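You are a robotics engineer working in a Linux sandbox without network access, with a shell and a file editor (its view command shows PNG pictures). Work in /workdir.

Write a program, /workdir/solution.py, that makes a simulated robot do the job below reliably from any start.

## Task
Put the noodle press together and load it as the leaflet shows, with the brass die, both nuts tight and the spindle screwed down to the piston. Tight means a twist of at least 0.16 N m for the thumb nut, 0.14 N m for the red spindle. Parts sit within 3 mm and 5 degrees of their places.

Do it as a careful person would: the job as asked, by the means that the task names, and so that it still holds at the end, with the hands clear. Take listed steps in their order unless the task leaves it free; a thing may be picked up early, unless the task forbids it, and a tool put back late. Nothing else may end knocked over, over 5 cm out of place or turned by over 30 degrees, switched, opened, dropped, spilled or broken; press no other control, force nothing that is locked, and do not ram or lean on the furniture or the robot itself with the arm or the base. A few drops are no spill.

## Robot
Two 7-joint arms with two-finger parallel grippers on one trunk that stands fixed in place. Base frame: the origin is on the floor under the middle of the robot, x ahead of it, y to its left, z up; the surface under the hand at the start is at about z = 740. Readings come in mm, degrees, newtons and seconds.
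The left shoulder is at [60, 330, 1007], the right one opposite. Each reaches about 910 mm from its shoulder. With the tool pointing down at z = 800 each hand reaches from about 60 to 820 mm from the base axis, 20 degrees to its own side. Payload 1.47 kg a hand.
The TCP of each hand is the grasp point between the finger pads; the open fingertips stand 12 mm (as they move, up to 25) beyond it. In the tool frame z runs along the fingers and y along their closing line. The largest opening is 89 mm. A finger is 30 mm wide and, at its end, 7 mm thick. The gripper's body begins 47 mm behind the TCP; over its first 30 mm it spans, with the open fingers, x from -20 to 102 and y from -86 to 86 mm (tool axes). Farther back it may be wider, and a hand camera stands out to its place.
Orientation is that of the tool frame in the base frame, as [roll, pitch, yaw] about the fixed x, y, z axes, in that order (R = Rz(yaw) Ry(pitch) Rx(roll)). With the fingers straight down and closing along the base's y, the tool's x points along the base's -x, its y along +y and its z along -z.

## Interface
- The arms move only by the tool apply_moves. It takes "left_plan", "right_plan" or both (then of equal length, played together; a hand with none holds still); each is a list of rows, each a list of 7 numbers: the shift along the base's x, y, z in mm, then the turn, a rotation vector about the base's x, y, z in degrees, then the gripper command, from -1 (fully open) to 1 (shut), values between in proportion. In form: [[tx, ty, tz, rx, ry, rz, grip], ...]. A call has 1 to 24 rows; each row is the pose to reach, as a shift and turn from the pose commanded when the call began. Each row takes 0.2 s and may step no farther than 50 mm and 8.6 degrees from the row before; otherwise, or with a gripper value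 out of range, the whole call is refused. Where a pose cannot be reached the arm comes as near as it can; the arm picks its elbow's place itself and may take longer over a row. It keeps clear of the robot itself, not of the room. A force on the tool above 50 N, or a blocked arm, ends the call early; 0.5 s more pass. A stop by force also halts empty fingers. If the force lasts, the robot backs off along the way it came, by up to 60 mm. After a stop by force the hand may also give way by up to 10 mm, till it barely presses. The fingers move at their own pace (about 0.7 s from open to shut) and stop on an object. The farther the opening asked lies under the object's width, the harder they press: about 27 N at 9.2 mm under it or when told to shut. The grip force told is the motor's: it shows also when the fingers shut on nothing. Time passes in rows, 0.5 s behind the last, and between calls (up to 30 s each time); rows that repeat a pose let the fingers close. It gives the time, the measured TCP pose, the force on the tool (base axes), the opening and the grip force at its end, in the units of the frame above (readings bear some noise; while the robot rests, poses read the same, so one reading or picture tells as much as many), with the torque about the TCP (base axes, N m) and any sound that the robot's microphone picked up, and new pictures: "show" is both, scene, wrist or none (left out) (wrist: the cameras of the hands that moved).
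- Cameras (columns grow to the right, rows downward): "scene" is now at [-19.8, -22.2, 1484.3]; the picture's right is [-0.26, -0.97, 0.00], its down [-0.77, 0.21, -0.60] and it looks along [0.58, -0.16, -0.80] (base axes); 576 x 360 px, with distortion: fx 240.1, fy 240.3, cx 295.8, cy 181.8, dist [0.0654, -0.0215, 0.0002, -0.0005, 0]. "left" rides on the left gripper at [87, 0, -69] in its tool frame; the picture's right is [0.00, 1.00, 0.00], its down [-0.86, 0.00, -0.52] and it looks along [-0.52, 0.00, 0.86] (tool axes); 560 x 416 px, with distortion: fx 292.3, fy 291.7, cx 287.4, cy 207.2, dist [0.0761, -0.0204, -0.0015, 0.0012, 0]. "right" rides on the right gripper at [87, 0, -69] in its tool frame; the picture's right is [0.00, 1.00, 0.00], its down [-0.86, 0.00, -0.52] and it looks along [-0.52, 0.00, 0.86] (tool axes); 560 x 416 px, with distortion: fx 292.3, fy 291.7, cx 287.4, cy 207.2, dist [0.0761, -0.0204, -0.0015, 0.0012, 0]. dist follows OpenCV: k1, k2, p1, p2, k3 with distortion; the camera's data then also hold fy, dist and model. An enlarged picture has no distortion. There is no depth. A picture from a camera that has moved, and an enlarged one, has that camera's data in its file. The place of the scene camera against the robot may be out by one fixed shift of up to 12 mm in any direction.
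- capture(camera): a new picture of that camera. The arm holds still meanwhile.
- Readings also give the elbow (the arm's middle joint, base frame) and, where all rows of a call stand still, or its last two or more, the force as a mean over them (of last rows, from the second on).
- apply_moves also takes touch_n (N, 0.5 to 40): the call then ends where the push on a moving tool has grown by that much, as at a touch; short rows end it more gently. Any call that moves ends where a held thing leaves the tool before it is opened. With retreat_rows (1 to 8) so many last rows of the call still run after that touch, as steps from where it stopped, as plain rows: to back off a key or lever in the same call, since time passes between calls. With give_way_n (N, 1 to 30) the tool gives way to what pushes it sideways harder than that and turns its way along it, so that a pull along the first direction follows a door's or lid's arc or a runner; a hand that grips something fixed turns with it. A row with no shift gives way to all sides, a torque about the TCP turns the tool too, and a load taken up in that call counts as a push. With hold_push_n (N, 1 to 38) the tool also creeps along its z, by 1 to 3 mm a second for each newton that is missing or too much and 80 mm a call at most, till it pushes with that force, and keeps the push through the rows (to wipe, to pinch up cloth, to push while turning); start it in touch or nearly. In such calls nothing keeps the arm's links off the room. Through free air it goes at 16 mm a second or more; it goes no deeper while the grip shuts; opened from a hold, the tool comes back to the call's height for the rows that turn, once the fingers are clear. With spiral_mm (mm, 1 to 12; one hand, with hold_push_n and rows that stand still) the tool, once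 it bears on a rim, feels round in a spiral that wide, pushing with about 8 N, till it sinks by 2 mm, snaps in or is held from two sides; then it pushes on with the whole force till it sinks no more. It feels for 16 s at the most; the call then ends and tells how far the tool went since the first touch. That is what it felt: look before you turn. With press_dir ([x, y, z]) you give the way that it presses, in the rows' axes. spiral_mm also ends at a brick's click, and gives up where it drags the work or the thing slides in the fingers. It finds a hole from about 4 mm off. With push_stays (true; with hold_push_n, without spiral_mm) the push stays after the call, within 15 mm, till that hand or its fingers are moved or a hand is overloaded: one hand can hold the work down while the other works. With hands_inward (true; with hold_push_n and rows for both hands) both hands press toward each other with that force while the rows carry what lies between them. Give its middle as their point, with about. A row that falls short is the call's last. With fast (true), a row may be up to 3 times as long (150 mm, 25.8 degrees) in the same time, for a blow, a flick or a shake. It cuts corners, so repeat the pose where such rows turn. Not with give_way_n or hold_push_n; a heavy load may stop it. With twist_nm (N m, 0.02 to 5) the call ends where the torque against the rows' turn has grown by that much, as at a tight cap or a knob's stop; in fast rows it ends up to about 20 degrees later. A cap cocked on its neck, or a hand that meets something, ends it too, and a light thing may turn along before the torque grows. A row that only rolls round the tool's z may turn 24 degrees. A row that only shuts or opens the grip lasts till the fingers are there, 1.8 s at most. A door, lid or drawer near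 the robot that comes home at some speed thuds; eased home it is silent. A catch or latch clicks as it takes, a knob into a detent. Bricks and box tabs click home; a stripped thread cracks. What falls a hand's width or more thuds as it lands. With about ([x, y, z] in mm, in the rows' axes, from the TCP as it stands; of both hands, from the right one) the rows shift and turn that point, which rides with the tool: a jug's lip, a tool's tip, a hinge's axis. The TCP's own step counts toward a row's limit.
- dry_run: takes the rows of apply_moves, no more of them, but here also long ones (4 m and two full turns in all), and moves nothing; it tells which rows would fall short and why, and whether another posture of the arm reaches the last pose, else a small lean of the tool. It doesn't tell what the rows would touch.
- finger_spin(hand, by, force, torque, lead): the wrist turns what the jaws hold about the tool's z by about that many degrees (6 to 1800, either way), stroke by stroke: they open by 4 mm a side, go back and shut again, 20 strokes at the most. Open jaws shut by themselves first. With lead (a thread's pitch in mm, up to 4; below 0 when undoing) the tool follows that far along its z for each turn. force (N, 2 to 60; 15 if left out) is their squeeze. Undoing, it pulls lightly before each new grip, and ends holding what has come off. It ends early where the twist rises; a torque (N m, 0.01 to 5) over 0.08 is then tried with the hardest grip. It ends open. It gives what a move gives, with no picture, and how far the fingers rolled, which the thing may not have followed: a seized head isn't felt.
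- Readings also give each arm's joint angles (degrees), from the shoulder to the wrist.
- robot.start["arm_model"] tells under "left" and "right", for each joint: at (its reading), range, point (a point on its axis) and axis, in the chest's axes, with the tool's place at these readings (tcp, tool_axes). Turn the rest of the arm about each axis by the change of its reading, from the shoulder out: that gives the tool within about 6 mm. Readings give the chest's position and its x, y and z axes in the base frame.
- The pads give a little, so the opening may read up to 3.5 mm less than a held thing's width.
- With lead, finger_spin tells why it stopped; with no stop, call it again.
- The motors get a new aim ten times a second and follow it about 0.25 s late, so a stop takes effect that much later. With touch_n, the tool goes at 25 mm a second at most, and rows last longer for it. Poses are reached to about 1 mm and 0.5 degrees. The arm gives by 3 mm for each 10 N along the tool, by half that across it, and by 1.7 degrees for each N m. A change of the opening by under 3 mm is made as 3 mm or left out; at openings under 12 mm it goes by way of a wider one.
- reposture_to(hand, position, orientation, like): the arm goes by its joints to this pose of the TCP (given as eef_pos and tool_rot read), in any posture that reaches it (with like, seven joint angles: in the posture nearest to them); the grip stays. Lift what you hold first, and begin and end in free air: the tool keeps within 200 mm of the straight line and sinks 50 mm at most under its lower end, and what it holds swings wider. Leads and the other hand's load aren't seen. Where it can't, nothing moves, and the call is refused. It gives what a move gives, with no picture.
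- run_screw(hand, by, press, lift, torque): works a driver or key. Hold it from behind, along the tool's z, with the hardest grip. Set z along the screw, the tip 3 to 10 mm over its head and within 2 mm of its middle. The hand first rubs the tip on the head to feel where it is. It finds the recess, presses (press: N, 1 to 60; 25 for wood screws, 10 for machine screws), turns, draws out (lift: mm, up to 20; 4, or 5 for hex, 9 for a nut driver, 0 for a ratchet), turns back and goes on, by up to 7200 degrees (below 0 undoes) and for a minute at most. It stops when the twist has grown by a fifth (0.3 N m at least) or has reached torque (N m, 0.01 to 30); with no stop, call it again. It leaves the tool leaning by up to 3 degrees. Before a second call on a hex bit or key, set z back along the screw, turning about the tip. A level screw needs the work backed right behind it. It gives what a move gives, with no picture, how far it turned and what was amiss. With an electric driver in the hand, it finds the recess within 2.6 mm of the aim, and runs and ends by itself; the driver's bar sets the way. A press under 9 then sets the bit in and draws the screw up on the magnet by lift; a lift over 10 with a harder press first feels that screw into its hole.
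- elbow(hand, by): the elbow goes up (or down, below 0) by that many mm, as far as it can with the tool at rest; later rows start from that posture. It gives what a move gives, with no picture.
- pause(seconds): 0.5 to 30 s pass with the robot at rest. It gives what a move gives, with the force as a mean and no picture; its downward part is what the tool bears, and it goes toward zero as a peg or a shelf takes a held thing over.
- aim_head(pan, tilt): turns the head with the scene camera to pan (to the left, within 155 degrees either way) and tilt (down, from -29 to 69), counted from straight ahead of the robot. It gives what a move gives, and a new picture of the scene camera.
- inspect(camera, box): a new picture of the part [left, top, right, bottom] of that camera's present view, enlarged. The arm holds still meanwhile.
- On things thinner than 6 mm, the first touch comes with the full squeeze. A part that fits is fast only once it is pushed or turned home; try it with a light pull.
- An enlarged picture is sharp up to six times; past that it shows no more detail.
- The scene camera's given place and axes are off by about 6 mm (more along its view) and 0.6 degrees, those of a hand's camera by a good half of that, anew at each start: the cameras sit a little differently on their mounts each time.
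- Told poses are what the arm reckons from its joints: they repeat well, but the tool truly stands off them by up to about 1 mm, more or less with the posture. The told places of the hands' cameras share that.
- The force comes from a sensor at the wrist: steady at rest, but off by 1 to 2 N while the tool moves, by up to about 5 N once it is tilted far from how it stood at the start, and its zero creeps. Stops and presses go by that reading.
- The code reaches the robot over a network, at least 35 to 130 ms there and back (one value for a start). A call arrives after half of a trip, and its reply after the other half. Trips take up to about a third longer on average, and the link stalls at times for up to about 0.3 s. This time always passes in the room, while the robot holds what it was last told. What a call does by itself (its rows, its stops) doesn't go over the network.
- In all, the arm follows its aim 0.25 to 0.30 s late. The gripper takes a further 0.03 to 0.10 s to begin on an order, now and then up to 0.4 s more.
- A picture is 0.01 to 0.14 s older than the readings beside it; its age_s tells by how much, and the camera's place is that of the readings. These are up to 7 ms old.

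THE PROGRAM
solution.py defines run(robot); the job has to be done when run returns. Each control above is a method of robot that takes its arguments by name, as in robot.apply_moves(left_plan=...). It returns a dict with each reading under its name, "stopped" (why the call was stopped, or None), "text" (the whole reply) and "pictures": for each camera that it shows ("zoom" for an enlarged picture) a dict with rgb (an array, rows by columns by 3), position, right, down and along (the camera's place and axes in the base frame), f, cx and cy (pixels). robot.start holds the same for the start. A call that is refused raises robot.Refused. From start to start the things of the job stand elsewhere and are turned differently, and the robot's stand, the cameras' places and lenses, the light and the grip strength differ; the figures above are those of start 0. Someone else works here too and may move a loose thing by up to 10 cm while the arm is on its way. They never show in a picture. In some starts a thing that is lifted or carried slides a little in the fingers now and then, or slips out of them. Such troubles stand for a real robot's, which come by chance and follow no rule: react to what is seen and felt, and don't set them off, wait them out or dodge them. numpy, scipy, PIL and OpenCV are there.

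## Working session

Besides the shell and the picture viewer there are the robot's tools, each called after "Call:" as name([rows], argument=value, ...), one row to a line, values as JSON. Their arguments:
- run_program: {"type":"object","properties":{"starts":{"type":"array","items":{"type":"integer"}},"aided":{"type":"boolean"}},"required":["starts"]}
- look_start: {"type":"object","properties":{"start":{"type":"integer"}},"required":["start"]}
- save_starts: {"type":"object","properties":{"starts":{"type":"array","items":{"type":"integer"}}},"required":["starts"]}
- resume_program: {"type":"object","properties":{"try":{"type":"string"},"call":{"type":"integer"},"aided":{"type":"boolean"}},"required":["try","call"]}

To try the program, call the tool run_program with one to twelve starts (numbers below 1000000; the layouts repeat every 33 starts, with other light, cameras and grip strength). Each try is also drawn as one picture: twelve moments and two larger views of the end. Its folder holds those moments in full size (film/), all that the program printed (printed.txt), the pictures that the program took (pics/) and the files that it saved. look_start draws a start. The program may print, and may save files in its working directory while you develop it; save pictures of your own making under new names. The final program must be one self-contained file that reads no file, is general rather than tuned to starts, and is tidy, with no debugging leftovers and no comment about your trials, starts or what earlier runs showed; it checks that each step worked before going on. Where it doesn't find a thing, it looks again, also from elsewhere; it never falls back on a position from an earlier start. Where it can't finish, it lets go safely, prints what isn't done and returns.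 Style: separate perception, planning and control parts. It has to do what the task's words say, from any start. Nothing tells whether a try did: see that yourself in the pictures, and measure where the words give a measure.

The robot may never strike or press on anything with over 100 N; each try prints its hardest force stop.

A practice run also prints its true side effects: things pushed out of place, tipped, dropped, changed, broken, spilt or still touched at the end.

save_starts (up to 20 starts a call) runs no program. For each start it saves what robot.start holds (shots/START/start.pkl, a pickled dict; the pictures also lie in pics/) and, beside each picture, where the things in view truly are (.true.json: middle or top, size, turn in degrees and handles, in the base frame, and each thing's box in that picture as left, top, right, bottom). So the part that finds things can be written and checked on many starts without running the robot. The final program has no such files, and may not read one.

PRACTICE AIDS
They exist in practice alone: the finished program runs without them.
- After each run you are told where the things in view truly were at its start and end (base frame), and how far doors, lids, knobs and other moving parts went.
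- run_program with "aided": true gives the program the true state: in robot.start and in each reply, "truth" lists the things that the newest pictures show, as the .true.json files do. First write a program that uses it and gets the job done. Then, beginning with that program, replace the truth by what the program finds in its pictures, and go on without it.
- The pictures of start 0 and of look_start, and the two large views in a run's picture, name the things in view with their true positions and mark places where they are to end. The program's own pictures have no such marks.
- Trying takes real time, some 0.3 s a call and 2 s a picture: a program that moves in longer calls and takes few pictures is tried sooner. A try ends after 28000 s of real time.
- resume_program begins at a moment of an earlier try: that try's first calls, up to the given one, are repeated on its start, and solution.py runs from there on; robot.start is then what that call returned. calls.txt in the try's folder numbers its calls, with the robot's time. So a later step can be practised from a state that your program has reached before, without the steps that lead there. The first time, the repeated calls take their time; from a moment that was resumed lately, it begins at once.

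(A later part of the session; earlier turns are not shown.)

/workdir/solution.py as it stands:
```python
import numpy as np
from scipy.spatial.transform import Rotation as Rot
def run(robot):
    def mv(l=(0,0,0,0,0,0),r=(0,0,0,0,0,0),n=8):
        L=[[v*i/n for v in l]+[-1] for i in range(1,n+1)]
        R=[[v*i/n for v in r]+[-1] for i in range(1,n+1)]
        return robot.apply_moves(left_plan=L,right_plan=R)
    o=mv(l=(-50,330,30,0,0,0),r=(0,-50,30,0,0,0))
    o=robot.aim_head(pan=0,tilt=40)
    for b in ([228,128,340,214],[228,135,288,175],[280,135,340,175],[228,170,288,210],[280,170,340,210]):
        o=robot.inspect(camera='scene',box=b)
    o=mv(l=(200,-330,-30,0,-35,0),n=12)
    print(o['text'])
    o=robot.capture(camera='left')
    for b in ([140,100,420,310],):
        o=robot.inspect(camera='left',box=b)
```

```bash
cd /workdir; ls runs/004_start0/pics; cat > mont.py <<'E'
import sys
from PIL import Image, ImageDraw
def mont(files,out,cols=2,scale=1.0,label=True):
    ims=[Image.open(f).convert('RGB') for f in files]
    ims=[i.resize((int(i.width*scale),int(i.height*scale)),Image.LANCZOS) for i in ims]
    w=max(i.width for i in ims);h=max(i.height for i in ims)
    rows=(len(ims)+cols-1)//cols
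    M=Image.new('RGB',(w*cols,h*rows))
    for k,i in enumerate(ims):
        if label: ImageDraw.Draw(i).text((3,3),'/'.join(files[k].split('/')[-3:]),fill=(255,255,0))
        M.paste(i,((k%cols)*w,(k//cols)*h))
    M.save(out)
if __name__=='__main__':
    mont(sys.argv[4:],sys.argv[1],int(sys.argv[2]),float(sys.argv[3]))
E
python3 mont.py /tmp/m.png 2 1.3 runs/004_start0/pics/00[4-7]_zoom.png
```

```text
000_left.json
000_left.png
000_right.json
000_right.png
000_scene.json
000_scene.png
002_scene.json
002_scene.png
003_zoom.json
003_zoom.png
004_zoom.json
004_zoom.png
005_zoom.json
005_zoom.png
006_zoom.json
006_zoom.png
007_zoom.json
007_zoom.png
009_left.json
009_left.png
010_zoom.json
010_zoom.png
```

View /tmp/m.png

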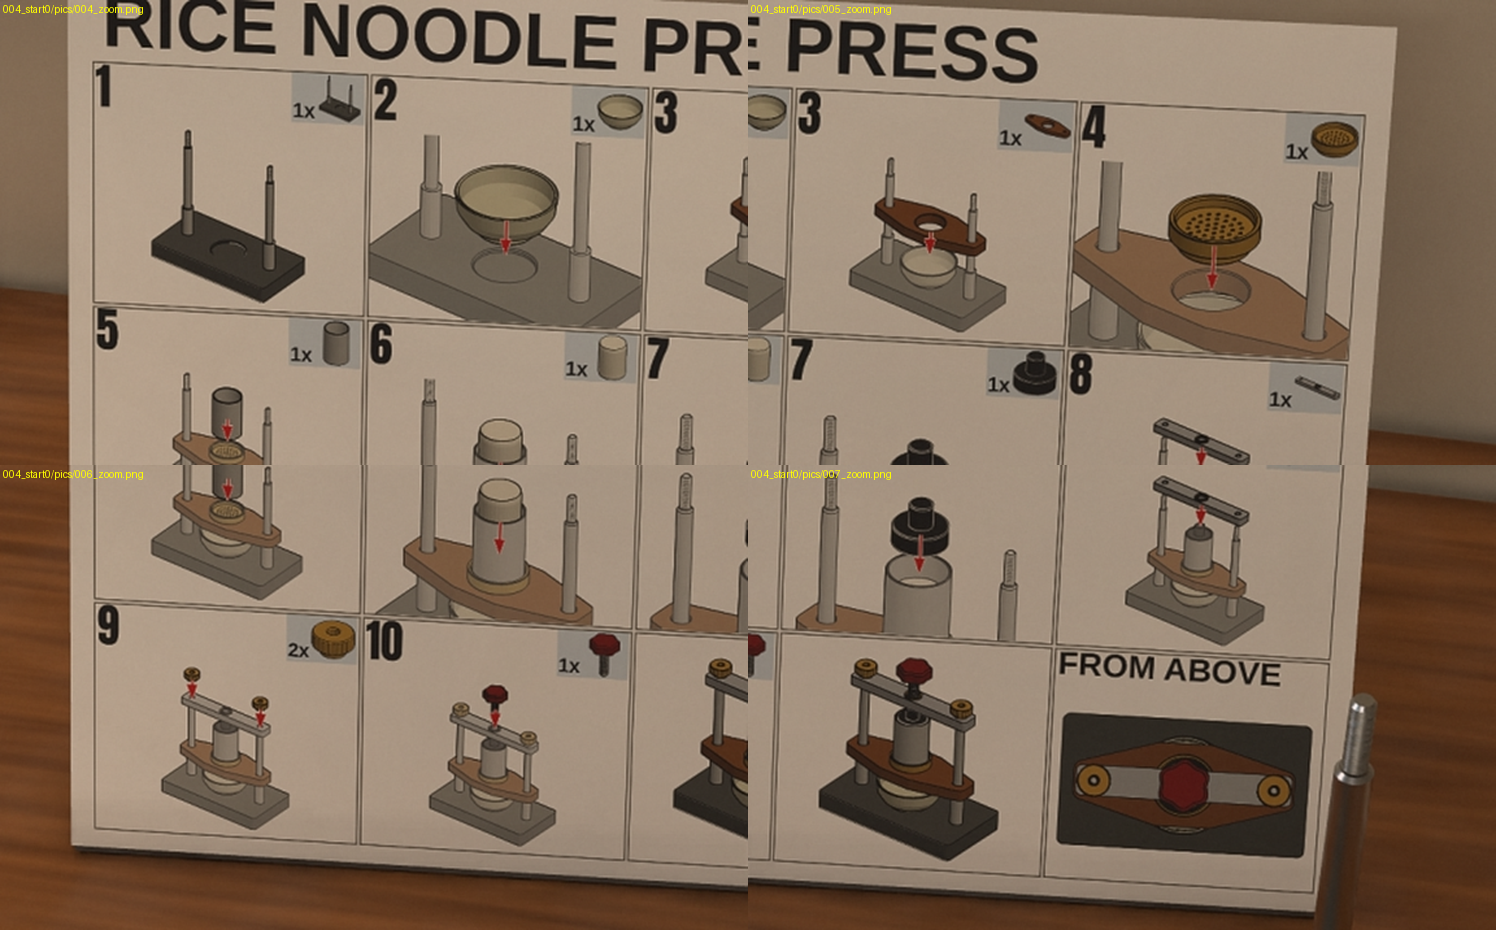

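View /workdir/runs/004_start0/pics/009_left.png

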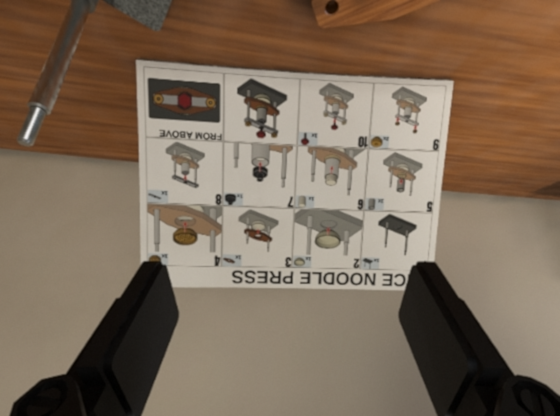

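```bash
mkdir -p /workdir/dev; cd /workdir; cat > dev/xlib.py <<'E'
import numpy as np, cv2, pickle, math
from scipy.spatial.transform import Rotation as Rot
np.set_printoptions(precision=2,suppress=True,linewidth=160)
def Rz(a): return Rot.from_euler('z',a,degrees=True).as_matrix()
def Ry(a): return Rot.from_euler('y',a,degrees=True).as_matrix()
def Rx(a): return Rot.from_euler('x',a,degrees=True).as_matrix()
def down(yaw,pitch=0,roll=0):
    "tool x (camera side) points to azimuth yaw"
    return Rz(yaw)@Rx(180)@Ry(pitch)@Rx(roll)
CAMP=np.array([87.,0,-69]); CAMZ=np.array([-0.5179,0,0.8555])
class X:
    def __init__(s,robot):
        s.r=robot; s.o=robot.start; s.g={'left':-1,'right':-1}; s.shots=[]
    def pose(s,h):
        return np.array(s.o[h+'_eef_pos'],float),Rot.from_euler('xyz',s.o[h+'_tool_rot'],degrees=True).as_matrix()
    def up(s,o):
        if 'left_eef_pos' in o: s.o=o
        if o.get('stopped'): print('STOP',o['stopped'])
        return o
    def move(s,h,p=None,R=None,g=None,step=40,astep=8,hold=1,rv=None,**kw):
        p0,R0=s.pose(h)
        p=p0 if p is None else np.array(p,float); R=R0 if R is None else R
        if g is not None: s.g[h]=g
        rv=Rot.from_matrix(R@R0.T).as_rotvec(degrees=True) if rv is None else np.array(rv,float)
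        d=p-p0
        n=max(1,int(np.ceil(max(np.linalg.norm(d)/step,np.linalg.norm(rv)/astep))))
        done=0
        while done<n:
            k=min(22,n-done)
            rows=[list(d*i/n)+list(rv*i/n)+[s.g[h]] for i in range(1,k+1)]
            done+=k
            if done==n: rows+=[rows[-1]]*hold
            o=s.up(s.r.apply_moves(**{h+'_plan':[[float(v) for v in r] for r in rows]},**kw))
            if o['stopped']: break
        return o
    def grip(s,h,w):
        s.g[h]=float(np.clip(1-2*w/89,-1,1))
        return s.up(s.r.apply_moves(**{h+'_plan':[[0,0,0,0,0,0,s.g[h]]]*3}))
    def look(s,h,target,dist,R):
        p=np.array(target,float)-R@(CAMP+CAMZ*dist)
        return s.move(h,p,R,hold=2)
    def zoom(s,cam,box,tag=''):
        o=s.r.inspect(camera=cam,box=[int(b) for b in box]); pic=o['pictures']['zoom']
        s.shots.append((tag,cam,pic,s.pose(cam) if cam!='scene' else None)); return pic
    def cap(s,cam,tag=''):
        o=s.r.capture(camera=cam); pic=o['pictures'][cam]
        s.shots.append((tag,cam,pic,s.pose(cam) if cam!='scene' else None)); return pic
    def save(s): pickle.dump(s.shots,open('shots.pkl','wb'))
    def show(s,h,tag=''):
        o=s.o; print(tag,h,'t',o['t'],o[h+'_eef_pos'],o[h+'_tool_rot'],'F',o[h+'_ft_force'],'T',o[h+'_torque'],'w',o[h+'_grip_width'],o[h+'_gripper_force'],'q',o[h+'_joint angles'])
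    def truth(s,name):
        return [t for t in s.o['truth'] if t['name']==name]
def proj(pic,P):
    d=np.atleast_2d(P)-pic['position']; z=d@pic['along']
    return np.stack([pic['cx']+pic['f']*(d@pic['right'])/z,pic['cy']+pic['f']*(d@pic['down'])/z],-1)
E
cat > dev/mk.sh <<'E'
#!/bin/bash
cat /workdir/dev/xlib.py "$1" > /workdir/solution.py
E
chmod +x dev/mk.sh
cat > dev/e1.py <<'E'
def run(robot):
    x=X(robot)
    print(type(robot.start['truth']), str(robot.start['truth'])[:300])
    # gripper portraits
    x.move('left',[450,330,1080])
    x.move('right',[450,-100,1100],down(180))
    o=x.up(robot.aim_head(pan=-12,tilt=35)); sc=o['pictures']['scene']
    def zs(P,w,tag):
        c=proj(sc,P)[0]; x.zoom('scene',[c[0]-w,c[1]-w*.625,c[0]+w,c[1]+w*.625],tag)
    zs([450,-100,1180],90,'g0')
    x.move('right',[450,-100,1100],down(90)); x.show('right')
    zs([450,-100,1180],90,'g90')
    x.grip('right',30); x.show('right')
    zs([450,-100,1180],90,'g90c')
    x.move('right',[450,-100,1100],down(0)); x.show('right')
    zs([450,-100,1180],90,'g180c')
    x.grip('right',89)
    x.move('right',[450,-100,1100],down(90))
    T={'dish':([409,132,759],'left',80),'die':([427,242,750],'left',55),'cradle':([597,170,748],'left',150),'barrel':([350,17,775],'left',65),
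       'piston':([326,-216,757],'right',50),'spindle':([296,-316,756],'right',60),'bar':([430,-273,749],'right',150),'nut':([457,-500,748],'right',47),'rest':([504,-440,755],'right',60),'dough':([606,-266,766],'right',55)}
    x.move('right',[450,-300,1050],down(150))
    for k,(P,h,w) in T.items():
        if k=='piston': x.move('left',[400,400,1080],down(180))
        for pitch in (0,):
            x.look(h,P,260 if k not in('cradle','barrel') else 330,down(180 if h=='left' else 150,pitch)); x.show(h,k)
            x.zoom(h,[287-w,207-w*.74,287+w,207+w*.74],k)
    x.save()
E
dev/mk.sh dev/e1.py; python3 mont.py /tmp/m.png 4 0.6 shots/{0..19}/pics/000_scene.png
```

```text
(no output)
```

Call:
run_program(starts=[0], aided=true)

```text
start 0: the program ran to its end; ended at 36 s after 34 calls; force stops 0; side effects: none; picture: runs/005_start0/film.png
truly, at the start (base frame, mm): noodle press stand middle [527.0, -68.0, 847.0], turned -38.0 degrees; noodle dish middle [409.0, 132.0, 759.0], turned -108.0 degrees; wooden cradle middle [597.0, 170.0, 748.0], turned 113.0 degrees; brass die middle [427.0, 242.0, 750.0], turned -3.0 degrees; steel barrel middle [350.0, 17.0, 775.0], turned -12.0 degrees; rice dough middle [606.0, -266.0, 766.0], turned 71.0 degrees; piston middle [326.0, -216.0, 757.0], turned -176.0 degrees; cross bar middle [430.0, -273.0, 749.0], turned -83.0 degrees; thumb nut middle [457.0, -500.0, 748.0], turned -42.0 degrees; thumb nut middle [326.0, -95.0, 748.0], turned -90.0 degrees; red spindle middle [296.0, -316.0, 756.0], turned 177.0 degrees; spindle rest middle [504.0, -440.0, 755.0], turned -100.0 degrees; dough board middle [325.0, -423.0, 742.0], turned -100.0 degrees; slotted steel die middle [451.0, 316.0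, 750.0], turned -100.0 degrees
truly, at the end (base frame, mm): noodle press stand middle [527.0, -68.0, 847.0], turned -38.0 degrees; noodle dish middle [409.0, 132.0, 759.0], turned -108.0 degrees; wooden cradle middle [597.0, 170.0, 748.0], turned 113.0 degrees; brass die middle [427.0, 242.0, 750.0], turned -3.0 degrees; steel barrel middle [350.0, 17.0, 775.0], turned -12.0 degrees; rice dough middle [606.0, -266.0, 766.0], turned 71.0 degrees; piston middle [326.0, -216.0, 757.0], turned -176.0 degrees; cross bar middle [430.0, -273.0, 749.0], turned -83.0 degrees; thumb nut middle [457.0, -500.0, 748.0], turned -42.0 degrees; thumb nut middle [326.0, -95.0, 748.0], turned -90.0 degrees; red spindle middle [296.0, -316.0, 756.0], turned 177.0 degrees; spindle rest middle [504.0, -440.0, 755.0], turned -100.0 degrees; slotted steel die middle [451.0, 316.0, 750.0], turned -100.0 degrees; dough board middle [325.0, -423.0, 742.0], turned -100.0 degrees; noodle press leaflet middle [814.0, 62.0, 873.0], turned -94.0 degrees; steamer lid middle [536.0, 614.0, 766.0], turned -100.0 degrees
<class 'list'> [{'name': 'noodle press stand', 'centre': [527.0, -68.0, 847.0], 'size': [220.0, 120.0, 215.0], 'yaw': -38.0, 'tilt': 0, 'foot_top_z': [740.0, 955.0]}, {'name': 'noodle dish', 'centre': [409.0, 132.0, 759.0], 'size': [91.0, 91.0, 38.0], 'yaw': -108.0, 'tilt': 0, 'foot_top_z': [740.0, 778.0]}, {'name
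 right t 7.6 [449.9, -101.2, 1098.8] [-179.8, 0.1, 159.7] F [0.4, -0.2, -0.6] T [0.04, 0.06, 0.0] w 88.8 0.0 q [-115.9, -93.0, 26.0, 92.2, 92.0, 153.9, 175.3]
 right t 9.3 [449.6, -100.9, 1099.2] [-179.8, 0.1, 159.7] F [0.2, 0.1, 0.1] T [-0.01, 0.03, 0.0] w 29.6 0.1 q [-115.9, -92.9, 26.0, 92.1, 91.9, 153.9, 175.3]
 right t 10.1 [449.6, -100.9, 1099.2] [-179.8, 0.1, 159.7] F [0.1, 0.0, 0.1] T [0.0, 0.02, 0.0] w 29.6 0.0 q [-115.9, -92.9, 26.0, 92.1, 91.9, 153.9, 175.3]
dish left t 16.9 [361.0, 131.8, 912.3] [180.0, 0.0, -180.0] F [-0.2, 0.1, 0.3] T [-0.02, -0.04, 0.0] w 88.8 0.0 q [33.4, -17.1, 0.0, 143.9, 0.0, 53.1, -146.6]
die left t 18.5 [379.2, 242.6, 903.4] [180.0, 0.0, -179.9] F [-0.1, 0.1, -0.1] T [-0.02, -0.02, 0.0] w 88.8 0.2 q [26.1, -22.9, -10.6, 150.1, -5.1, 52.5, -160.5]
cradle left t 20.5 [513.5, 169.6, 961.7] [180.0, 0.0, -179.9] F [-0.2, 0.0, 0.0] T [-0.01, -0.04, 0.0] w 88.8 0.0 q [28.8, 2.5, -9.5, 115.0, 0.5, 62.5, -160.8]
barrel left t 22.6 [313.3, 45.7, 983.0] [180.0, 0.1, -180.0] F [0.3, 0.2, 0.0] T [-0.03, 0.04, -0.01] w 88.8 0.0 q [40.6, -17.8, 7.0, 132.3, 2.3, 65.4, -133.6]
piston right t 27.5 [298.4, -201.4, 922.0] [179.9, 0.0, 149.9] F [0.3, 0.3, 0.3] T [-0.03, 0.04, 0.0] w 88.8 0.1 q [-74.9, -115.6, 48.0, 148.1, 67.2, 133.4, 167.9]
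spindle right t 28.4 [296.6, -204.9, 921.1] [179.9, 0.0, 149.9] F [0.5, -0.1, 0.2] T [0.02, 0.06, -0.01] w 88.8 0.1 q [-74.8, -115.8, 48.0, 148.7, 66.8, 133.2, 167.3]
bar right t 30.0 [389.1, -249.5, 902.6] [179.9, 0.0, 150.0] F [-0.1, 0.3, 0.1] T [-0.03, -0.01, -0.01] w 88.8 0.1 q [-83.3, -99.3, 61.5, 140.8, 73.3, 115.1, 164.6]
nut right t 32.2 [415.5, -476.0, 901.1] [-179.8, -0.1, 150.0] F [0.4, 0.5, 0.0] T [-0.05, 0.07, 0.0] w 88.8 0.1 q [-119.7, -86.1, 67.9, 133.4, 71.5, 102.9, 134.1]
rest right t 33.6 [462.6, -416.1, 908.7] [-179.8, 0.0, 150.0] F [0.3, 0.0, -0.2] T [0.01, 0.03, 0.0] w 88.8 0.1 q [-114.6, -87.0, 67.7, 127.3, 73.4, 105.5, 145.2]
dough right t 35.9 [564.3, -241.9, 919.2] [179.8, 0.3, 150.0] F [0.4, 0.1, 0.5] T [0.0, 0.06, 0.01] w 88.8 0.0 q [-108.5, -86.8, 69.1, 105.8, 81.1, 108.8, 173.7]
```

View /tmp/m.png

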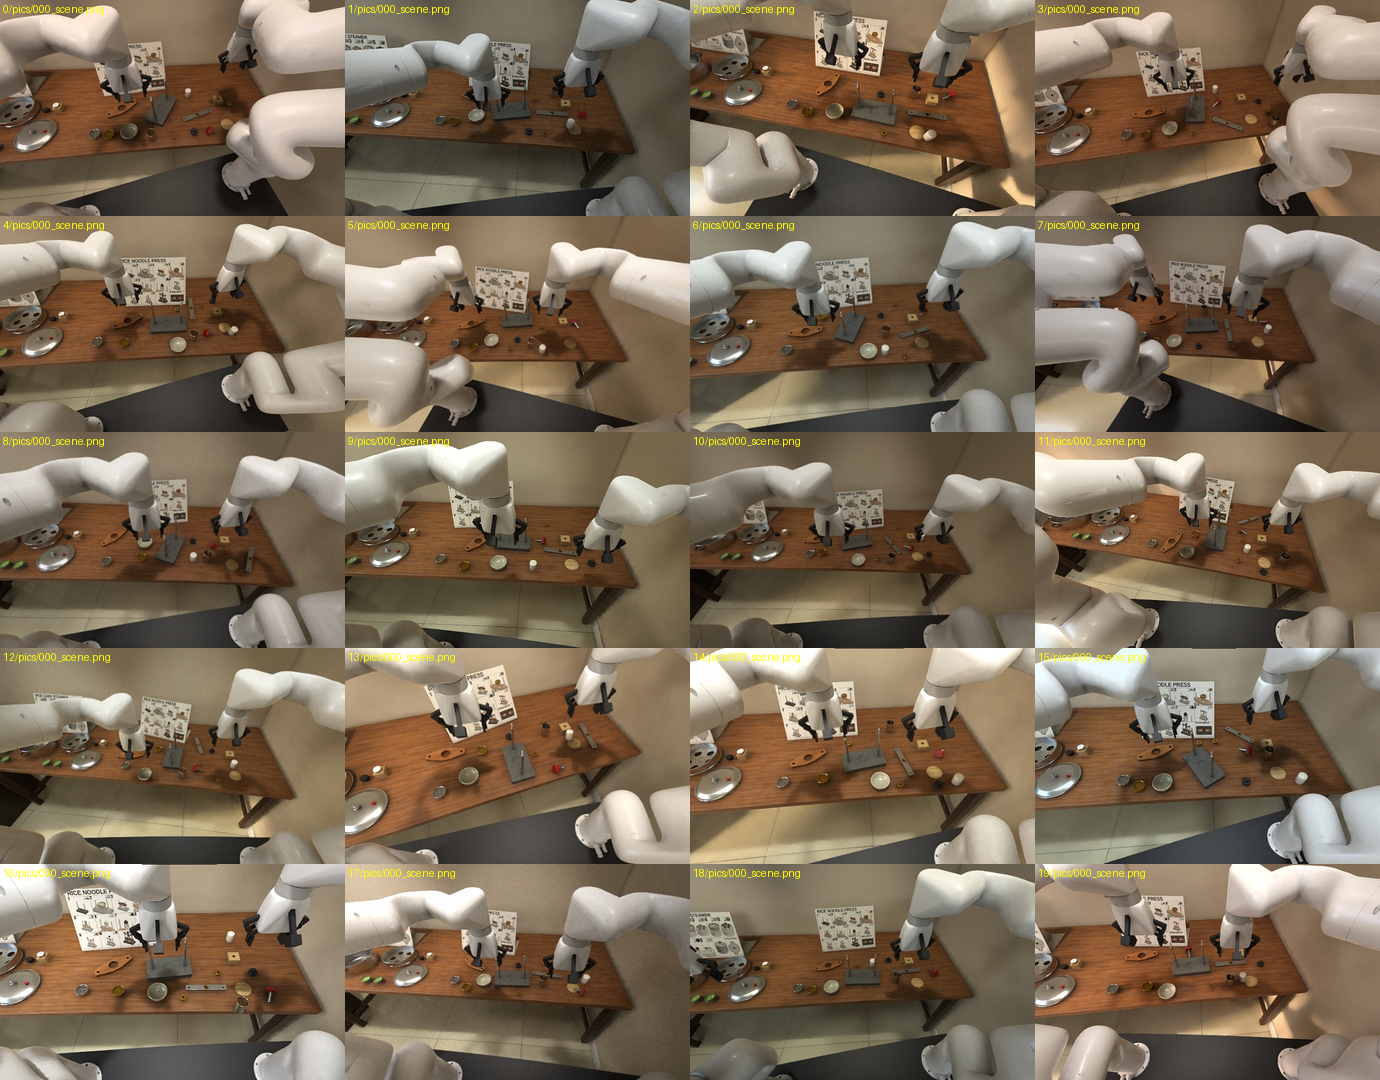

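```bash
cd /workdir; ls runs/005_start0/ runs/005_start0/pics | grep -v json | tr '\n' ' '; f=(runs/005_start0/pics/*zoom.png); python3 mont.py /tmp/m.png 2 1.0 ${f[0]} ${f[1]} ; python3 mont.py /tmp/m2.png 3 0.85 ${f[@]:4}
```

```text
runs/005_start0/: calls.txt film film.png pics printed.txt shots.pkl solution.py  runs/005_start0/pics: 000_left.png 000_right.png 000_scene.png 003_scene.png 004_zoom.png 006_zoom.png 008_zoom.png 010_zoom.png 017_zoom.png 019_zoom.png 021_zoom.png 024_zoom.png 027_zoom.png 030_zoom.png 032_zoom.png 034_zoom.png 037_zoom.png 039_zoom.png 
```

View /tmp/m.png

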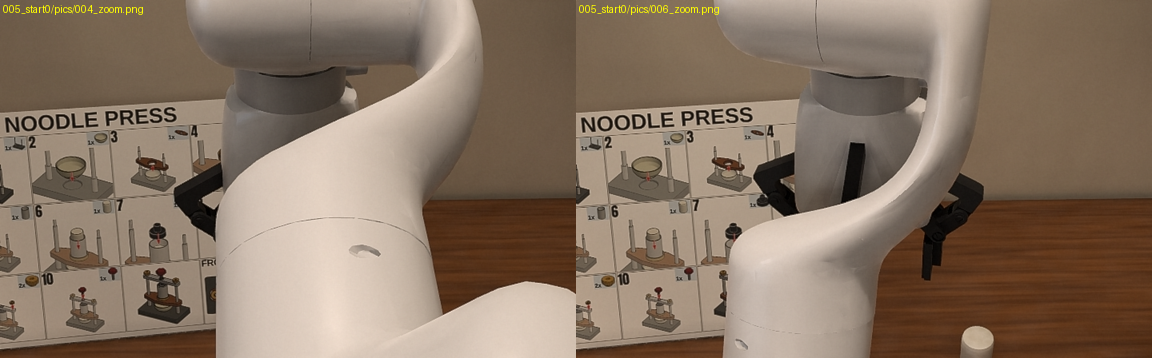

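View /tmp/m2.png

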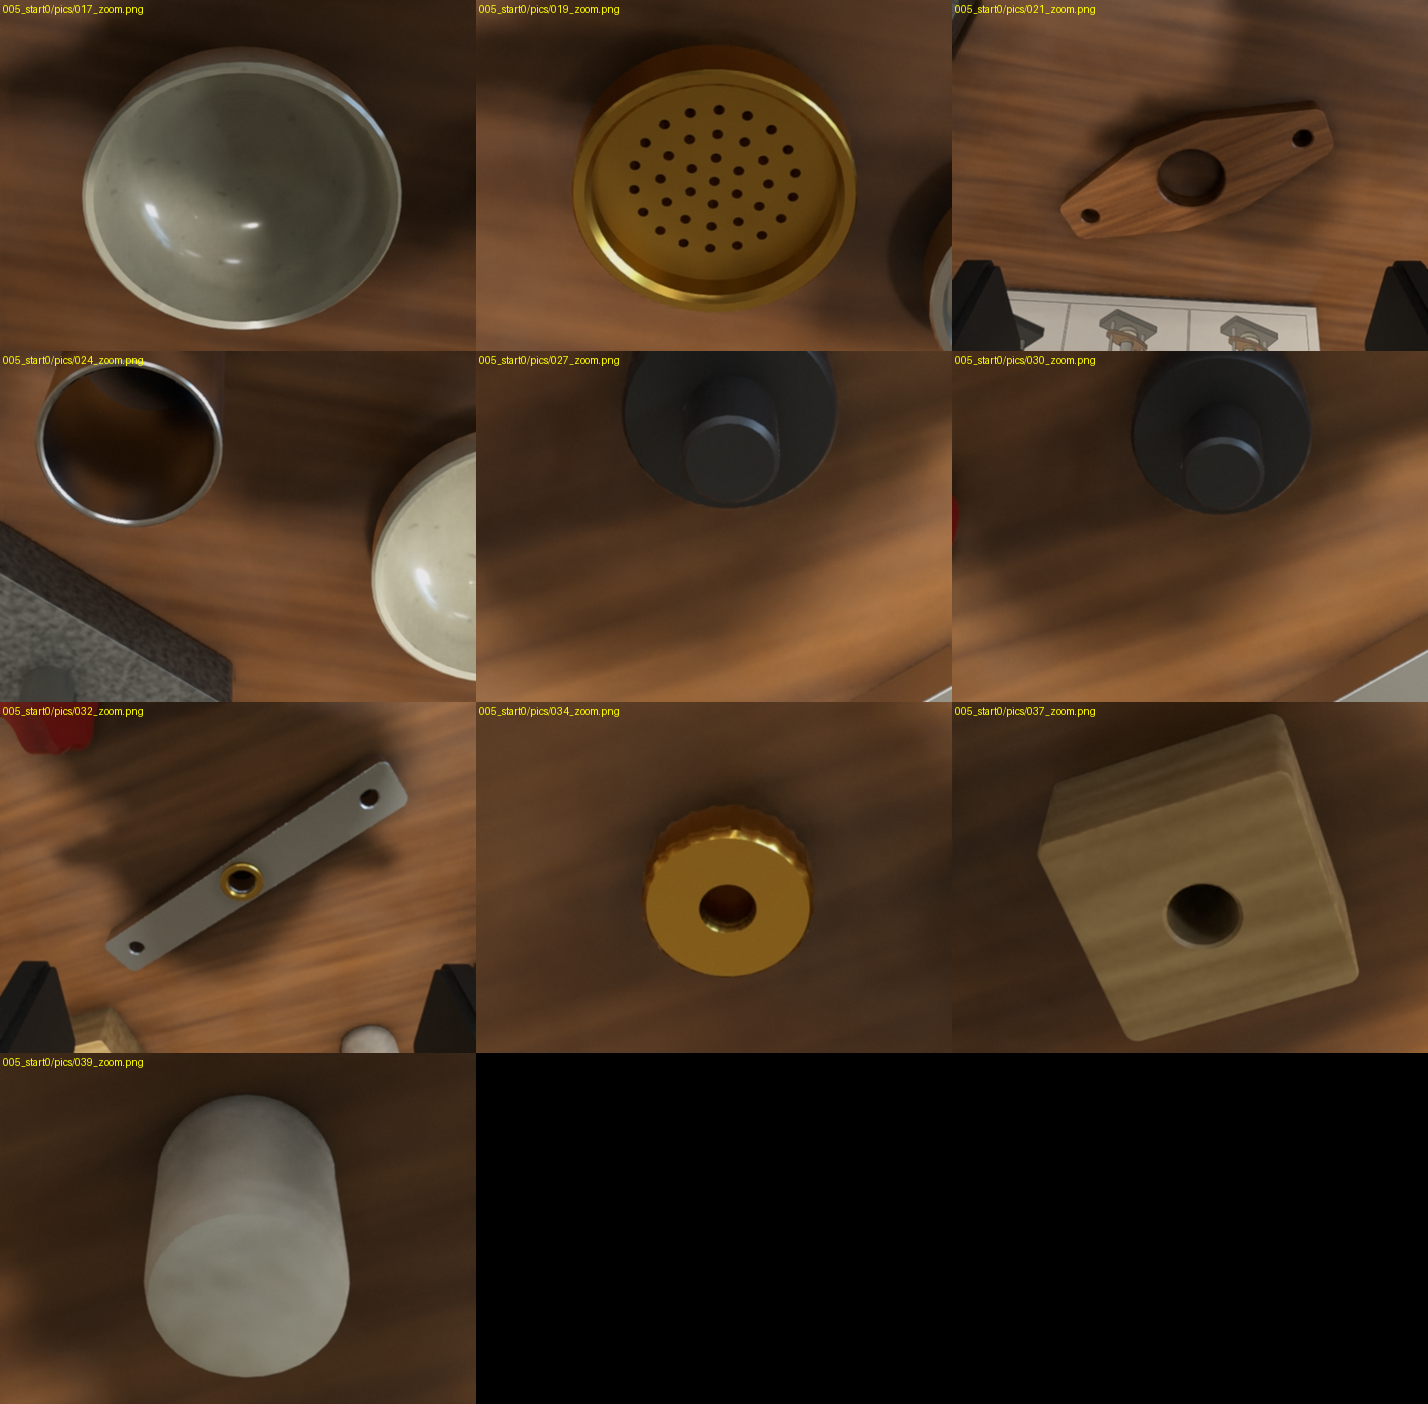

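```bash
cd /workdir; cat > dev/kin.py <<'E'
SHOULDER={'left':np.array([60.,330,1007]),'right':np.array([60.,-330,1007])}
SGN={'left':np.array([-1,1,-1,1,-1,1,-1.]),'right':np.ones(7)}
LIM=np.array([[-175,175],[-116,118],[-175,175],[-3,181],[-175,175],[-95,178],[-175,175.]])
def fk(h,q):
    q=np.array(q,float)*SGN[h]
    R=Rz(q[0])@Ry(q[1])@Rz(q[2]); E=SHOULDER[h]+R@[52.5,0,293]
    R=R@Ry(q[3]); W=E+R@[-77.5,0,342.5]
    R=R@Rz(q[4])@Ry(q[5]); P=W+R@[-76,0,247]
    return P,R@Rz(q[6]+180),E,W
def ik_all(h,p,R,q7=np.arange(-174,175,2.)):
    "all postures; returns q (n,7), elbow(n,3), W"
    a=np.radians(q7+180); c,s=np.cos(a)[:,None],np.sin(a)[:,None]
    x6=c*R[:,0]-s*R[:,1]; y6=s*R[:,0]+c*R[:,1]; z6=R[:,2]
    W=p+76*x6-247*z6-SHOULDER[h]; d=np.linalg.norm(W,axis=1); u=W/d[:,None]
    L1,L2=np.hypot(52.5,293),np.hypot(77.5,342.5); b1,b2=np.arctan2(52.5,293),np.arctan2(77.5,342.5)
    with np.errstate(invalid='ignore'):
        bend=np.arccos((d*d-L1*L1-L2*L2)/(2*L1*L2)); q4=bend+b1+b2
        # S->W in forearm frame
        wx=-77.5+52.5*np.cos(q4)-293*np.sin(q4); wz=342.5+52.5*np.sin(q4)+293*np.cos(q4)
        ux,uz=(u*x6).sum(1),u@z6; m=np.hypot(ux,uz); base=np.arctan2(-ux,uz); off=np.arccos(wz/d/m)
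    out=[]
    for sg in (1,-1):
        q6=base+sg*off
        z5=np.cos(q6)[:,None]*z6-np.sin(q6)[:,None]*x6; x5=np.cross(y6,z5)
        x4=(W-wz[:,None]*z5)/wx[:,None]; y4=np.cross(z5,x4)
        q5=np.arctan2((x5*y4).sum(1),(x5*x4).sum(1))
        z3=np.cos(q4)[:,None]*z5-np.sin(q4)[:,None]*x4; x3=np.cross(y4,z3)
        E=SHOULDER[h]+52.5*x3+293*z3
        for s2 in (1,-1):
            q2=s2*np.arccos(np.clip(z3[:,2],-1,1)); q1=np.arctan2(s2*z3[:,1],s2*z3[:,0]); q3=np.arctan2(s2*y4[:,2],-s2*x3[:,2])
            q=np.degrees(np.stack([q1,q2,q3,q4,q5,q6,np.radians(q7)],1)); q[:,5]=(q[:,5]+180)%360-180
            out.append(np.hstack([q*SGN[h],E,W+SHOULDER[h]]))
    o=np.vstack(out); o=o[np.isfinite(o).all(1)]
    o=o[((o[:,:7]>LIM[:,0])&(o[:,:7]<LIM[:,1])).all(1)]
    return o[:,:7],o[:,7:10],o[:,10:]
def natural(h,p,R):
    q,E,W=ik_all(h,np.array(p,float),R)
    if not len(q): return None
    cost=(q[:,2]/60)**2+(q[:,4]/60)**2+(np.maximum(abs(q[:,6])-140,0)/10)**2+(np.maximum(abs(q[:,0])-100,0)/20)**2
    return q[cost.argmin()]
E
cat dev/xlib.py dev/kin.py > /tmp/t.py; cat >> /tmp/t.py <<'E'
for s in range(0,20,4):
    d=pickle.load(open(f'shots/{s}/start.pkl','rb'))
    for h in ('left','right'):
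        q=d[h+'_joint angles']; P,R,E,W=fk(h,q)
        Rt=Rot.from_euler('xyz',d[h+'_tool_rot'],degrees=True).as_matrix()
        print(h,P-d[h+'_eef_pos'],Rot.from_matrix(R@Rt.T).as_rotvec(degrees=True),E-d[h+'_elbow'],q)
        qs,_,_=ik_all(h,P,R); print('   ',len(qs),qs[np.abs(qs-q).sum(1).argmin()],natural(h,P,R), max(np.abs(fk(h,k)[0]-P).max() for k in qs))
E
python3 /tmp/t.py
```

```text
left [-0.31 -0.27 -0.15] [ 0.03  0.   -0.2 ] [ 0.46 -0.01 -0.38] [35.7, -9.5, 4.3, 111.3, 0.7, 78.2, -140.3]
    185 [  37.97   -9.48    2.23  111.3     0.35   78.2  -140.  ] [  37.97   -9.48    2.23  111.3     0.35   78.2  -140.  ] 1.3642420526593924e-12
right [-0.05 -0.01 -0.38] [0.07 0.01 0.01] [ 0.14  0.01 -0.45] [-63.8, -25.2, 42.3, 118.0, 16.9, 81.6, 153.1]
    209 [-61.67 -24.43  40.8  118.07  15.93  81.28 154.  ] [-84.13 -36.62  53.84 116.86  28.88  87.26 142.  ] 1.1368683772161603e-12
left [-0.04  0.1   0.04] [ 0.   -0.06  0.05] [-0.22 -0.35  0.44] [12.2, 9.0, 17.1, 102.5, -2.9, 69.0, -149.9]
    172 [  12.94    8.97   16.3   102.5    -2.76   68.99 -150.  ] [ -10.99   11.42   42.66  102.39   -8.31   69.44 -146.  ] 1.3642420526593924e-12
right [0.2  0.44 0.2 ] [ 0.03 -0.04  0.04] [ 0.27 -0.68 -0.34] [74.4, -54.1, -57.5, 128.3, -43.1, 88.7, -147.1]
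    238 [  73.31  -52.8   -57.31  128.46  -42.13   87.71 -148.  ] [-77.45 -43.66  54.61 129.54  34.76  81.23 142.  ] 9.094947017729282e-13
left [0.01 0.04 0.1 ] [-0.02 -0.07 -0.  ] [-0.47  0.08  0.31] [38.7, -7.4, 2.8, 108.2, 0.4, 79.2, -138.6]
    180 [  44.55   -7.4    -2.63  108.2    -0.31   79.2  -138.  ] [  44.55   -7.4    -2.63  108.2    -0.31   79.2  -138.  ] 6.821210263296962e-13
right [ 0.09 -0.16 -0.2 ] [ 0.04  0.   -0.04] [-0.47 -0.12 -0.57] [78.9, -53.6, -47.3, 127.9, -36.4, 93.7, -136.5]
    296 [  79.58  -54.17  -47.48  127.82  -36.85   94.14 -136.  ] [  71.15  -47.64  -44.67  128.69  -31.33   89.27 -142.  ] 6.821210263296962e-13
left [ 0.18  0.12 -0.57] [ 0.09 -0.   -0.01] [-0.18  0.27  0.07] [76.3, -18.7, -50.8, 121.4, -15.2, 71.3, -148.0]
    209 [  76.3  -18.7  -50.8  121.4  -15.2   71.3 -148. ] [  88.43  -25.03  -59.54  120.9   -22.33   73.66 -142.  ] 1.2505552149377763e-12
right [-0.26 -0.32 -0.56] [-0.    0.07 -0.01] [-0.46  0.63  0.38] [92.4, -30.9, -59.3, 110.4, -26.2, 87.0, -141.5]
    176 [  91.66  -30.3   -59.02  110.46  -25.63   86.71 -142.  ] [  91.66  -30.3   -59.02  110.46  -25.63   86.71 -142.  ] 1.3642420526593924e-12
left [ 0.04  0.12 -0.83] [ 0.03 -0.    0.04] [-0.3  -0.25  0.03] [37.4, -7.5, 3.9, 109.7, 0.5, 77.8, -138.8]
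    184 [  45.07   -7.49   -3.23  109.7    -0.45   77.8  -138.  ] [  45.07   -7.49   -3.23  109.7    -0.45   77.8  -138.  ] 1.8189894035458565e-12
right [-0.02 -0.08 -0.37] [ 0.04  0.09 -0.03] [ 0.41  0.32 -0.41] [62.0, -42.0, -34.5, 124.8, -22.2, 91.7, -145.6]
    302 [  61.31  -41.7   -34.15  124.84  -21.85   91.51 -146.  ] [  67.96  -44.87  -37.35  124.42  -25.31   93.6  -142.  ] 5.115907697472721e-13
```

```bash
cd /workdir; cat dev/kin.py >> dev/xlib.py; cat >> dev/xlib.py <<'E'
def repo(x,h,p,R):
    q=natural(h,p,R)
    if q is None: print('no ik',h,p); return False
    try:
        x.up(x.r.reposture_to(hand=h,position=[float(v) for v in p],orientation=[float(v) for v in Rot.from_matrix(R).as_euler('xyz',degrees=True)],like=[float(v) for v in q]))
    except x.r.Refused as e:
        print('REFUSED',e); return False
    return True
def zat(x,cam,P,rad,tag='',base=None):
    "zoom on point P with radius rad mm"
    if cam=='scene': pic=base
    else:
        p,R=x.pose(cam); pic=dict(position=p+R@CAMP,right=R[:,1],down=R@[-0.8555,0,-0.5179],along=R@CAMZ,f=292.3,cx=287.4,cy=207.2)
    c=proj(pic,P)[0]; w=pic['f']*rad/((np.array(P)-pic['position'])@pic['along']); W,H=(576,360) if cam=='scene' else (560,416)
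    h=w; w=h*W/H
    b=[max(0,c[0]-w),max(0,c[1]-h),min(W,c[0]+w),min(H,c[1]+h)]
    return x.zoom(cam,b,tag)
E
cat > dev/e1.py <<'E'
def run(robot):
    x=X(robot)
    x.move('left',[450,330,1080])
    repo(x,'left',[550,250,1120],down(-90)); x.show('left')
    repo(x,'right',[550,-200,1150],down(0)); x.show('right')
    # right hand looks at left gripper, horizontal view
    repo(x,'right',[520,-120,1120],down(-90,-59)); x.show('right')
    x.cap('right')
    G=[550,250,1200]
    zat(x,'right',G,130,'g-90')
    x.grip('left',30); zat(x,'right',G,130,'g-90c')
    x.move('left',None,down(0)); x.show('left')
    zat(x,'right',G,130,'g0c')
    x.grip('left',89); zat(x,'right',G,130,'g0')
    x.move('left',None,down(90)); x.show('left')
    x.grip('left',60); zat(x,'right',G,130,'g90')
    x.grip('left',0); zat(x,'right',G,130,'g90')
    x.grip('left',89)
    repo(x,'left',[400,450,1120],down(0)); x.show('left')
    repo(x,'right',[400,-560,1120],down(0)); x.show('right')
    o=x.up(robot.aim_head(pan=-5,tilt=55)); sc=o['pictures']['scene']
    zat(x,'scene',[527,-68,840],150,'stand',sc)
    zat(x,'scene',[296,-316,756],50,'spindle',sc)
    zat(x,'scene',[326,-150,756],100,'nutpiston',sc)
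    zat(x,'scene',[420,200,756],100,'dishdie',sc)
    x.save()
E
dev/mk.sh dev/e1.py
```

```text
(no output)
```

Call:
run_program(starts=[0], aided=true)

```text
start 0: the program ran to its end; ended at 32 s after 25 calls; force stops 0; side effects: none; picture: runs/006_start0/film.png
truly, at the start (base frame, mm): noodle press stand middle [527.0, -68.0, 847.0], turned -38.0 degrees; noodle dish middle [409.0, 132.0, 759.0], turned -108.0 degrees; wooden cradle middle [597.0, 170.0, 748.0], turned 113.0 degrees; brass die middle [427.0, 242.0, 750.0], turned -3.0 degrees; steel barrel middle [350.0, 17.0, 775.0], turned -12.0 degrees; rice dough middle [606.0, -266.0, 766.0], turned 71.0 degrees; piston middle [326.0, -216.0, 757.0], turned -176.0 degrees; cross bar middle [430.0, -273.0, 749.0], turned -83.0 degrees; thumb nut middle [457.0, -500.0, 748.0], turned -42.0 degrees; thumb nut middle [326.0, -95.0, 748.0], turned -90.0 degrees; red spindle middle [296.0, -316.0, 756.0], turned 177.0 degrees; spindle rest middle [504.0, -440.0, 755.0], turned -100.0 degrees; dough board middle [325.0, -423.0, 742.0], turned -100.0 degrees; slotted steel die middle [451.0, 316.0, 750.0], turned -100.0 degrees
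truly, at the end (base frame, mm): noodle press stand middle [527.0, -68.0, 847.0], turned -38.0 degrees; noodle dish middle [409.0, 132.0, 759.0], turned -108.0 degrees; wooden cradle middle [597.0, 170.0, 748.0], turned 113.0 degrees; brass die middle [427.0, 242.0, 750.0], turned -3.0 degrees; steel barrel middle [350.0, 17.0, 775.0], turned -12.0 degrees; rice dough middle [606.0, -266.0, 766.0], turned 71.0 degrees; piston middle [326.0, -216.0, 757.0], turned -176.0 degrees; cross bar middle [430.0, -273.0, 749.0], turned -83.0 degrees; thumb nut middle [457.0, -500.0, 748.0], turned -42.0 degrees; thumb nut middle [326.0, -95.0, 748.0], turned -90.0 degrees; red spindle middle [296.0, -316.0, 756.0], turned 177.0 degrees; spindle rest middle [504.0, -440.0, 755.0], turned -100.0 degrees; slotted steel die middle [451.0, 316.0, 750.0], turned -100.0 degrees; dough board middle [325.0, -423.0, 742.0], turned -100.0 degrees; steamer lid middle [536.0, 614.0, 766.0], turned -100.0 degrees
 left t 5.0 [550.0, 249.4, 1120.0] [179.9, 0.0, -89.9] F [-0.1, 0.0, 0.4] T [-0.01, -0.01, 0.0] w 88.8 0.1 q [-0.8, 5.0, 10.8, 85.9, -0.9, 89.2, -79.9]
 right t 8.5 [550.4, -199.7, 1149.8] [-179.9, 0.0, 0.2] F [0.4, -0.2, 0.4] T [0.04, 0.06, 0.0] w 88.8 0.1 q [19.1, 9.0, -5.0, 75.8, 0.9, 95.2, 14.1]
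 right t 10.5 [520.2, -119.7, 1120.3] [179.3, 59.0, -90.6] F [0.7, 0.3, 0.3] T [-0.04, -0.02, 0.07] w 88.8 0.1 q [-12.6, -2.8, 13.5, 111.5, 61.2, 80.0, 74.4]
 left t 15.4 [549.8, 249.7, 1119.7] [-179.8, 0.0, -0.1] F [0.0, 0.2, 0.1] T [-0.03, 0.0, 0.0] w 30.0 0.1 q [2.5, 4.9, 7.4, 86.1, -0.8, 89.2, 9.7]
 left t 20.2 [549.8, 250.5, 1119.4] [-179.9, 0.0, 90.4] F [-0.2, -0.2, 0.1] T [0.04, -0.05, 0.0] w 88.8 0.0 q [5.4, 4.9, 4.1, 86.0, -0.3, 89.2, 99.8]
 left t 28.2 [399.9, 449.8, 1119.9] [180.0, -0.1, -0.3] F [-0.4, 0.0, -0.3] T [-0.01, -0.07, 0.0] w 88.8 0.0 q [-21.8, -21.9, 1.8, 113.4, 0.7, 88.4, -20.4]
 right t 31.1 [399.6, -560.7, 1120.1] [-180.0, 0.0, -0.1] F [0.2, -0.1, 0.2] T [0.03, 0.04, 0.01] w 88.8 0.1 q [-30.7, -12.3, -3.0, 104.8, -0.7, 87.4, -33.4]
```

```bash
cd /workdir; cat > dev/rect.py <<'E'
import pickle,sys,numpy as np,cv2
def proj(pic,P):
    d=P-pic['position']; z=d@pic['along']
    return np.stack([pic['cx']+pic['f']*(d@pic['right'])/z,pic['cy']+pic['f']*(d@pic['down'])/z],-1)
def rect(pic,O,U,V,ur,vr,s,grid=10,gain=1.0,gamma=1.0):
    "plane O+u U+v V; u right, v up"
    u=np.arange(ur[0],ur[1],1/s); v=np.arange(vr[1],vr[0],-1/s)
    P=np.array(O,float)+u[None,:,None]*np.array(U,float)+v[:,None,None]*np.array(V,float)
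    m=proj(pic,P).astype(np.float32)
    im=cv2.remap(pic['rgb'],m[...,0],m[...,1],cv2.INTER_CUBIC)
    im=(np.clip(im/255.*gain,0,1)**gamma*255).astype(np.uint8)[...,::-1].copy()
    if grid:
        ov=im.copy()
        for g in range(int(np.ceil(ur[0]/grid))*grid,int(ur[1]),grid):
            c=int(round((g-ur[0])*s)); cv2.line(ov,(c,0),(c,im.shape[0]),(255,255,0),1)
            if g%(2*grid)==0: cv2.putText(im,str(g),(c+1,10),0,0.35,(0,255,255));cv2.putText(ov,str(g),(c+1,10),0,0.35,(0,255,255))
        for g in range(int(np.ceil(vr[0]/grid))*grid,int(vr[1]),grid):
            c=int(round((vr[1]-g)*s)); cv2.line(ov,(0,c),(im.shape[1],c),(255,255,0),1)
            if g%(2*grid)==0: cv2.putText(im,str(g),(0,c-1),0,0.35,(0,255,255));cv2.putText(ov,str(g),(0,c-1),0,0.35,(0,255,255))
        im=cv2.addWeighted(im,0.78,ov,0.22,0)
    return im
def tile(ims,cols):
    h=max(i.shape[0] for i in ims);w=max(i.shape[1] for i in ims);r=(len(ims)+cols-1)//cols
    M=np.zeros((r*h,cols*w,3),np.uint8)
    for k,i in enumerate(ims): M[k//cols*h:k//cols*h+i.shape[0],k%cols*w:k%cols*w+i.shape[1]]=i
    return M
E
cat > /tmp/t.py <<'E'
import sys; sys.path.insert(0,'dev')
from rect import *
S=pickle.load(open('runs/006_start0/shots.pkl','rb'))
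ims=[rect(s[2],[550,250,1120],[1,0,0],[0,0,1],(-115,115),(-30,210),2,gamma=.6) for s in S[1:7]]
cv2.imwrite('/tmp/m.png',tile(ims,3))
cv2.imwrite('/tmp/m2.png',tile([s[2]['rgb'][...,::-1] for s in S[7:]],2))
E
python3 /tmp/t.py
```

```text
(no output)
```

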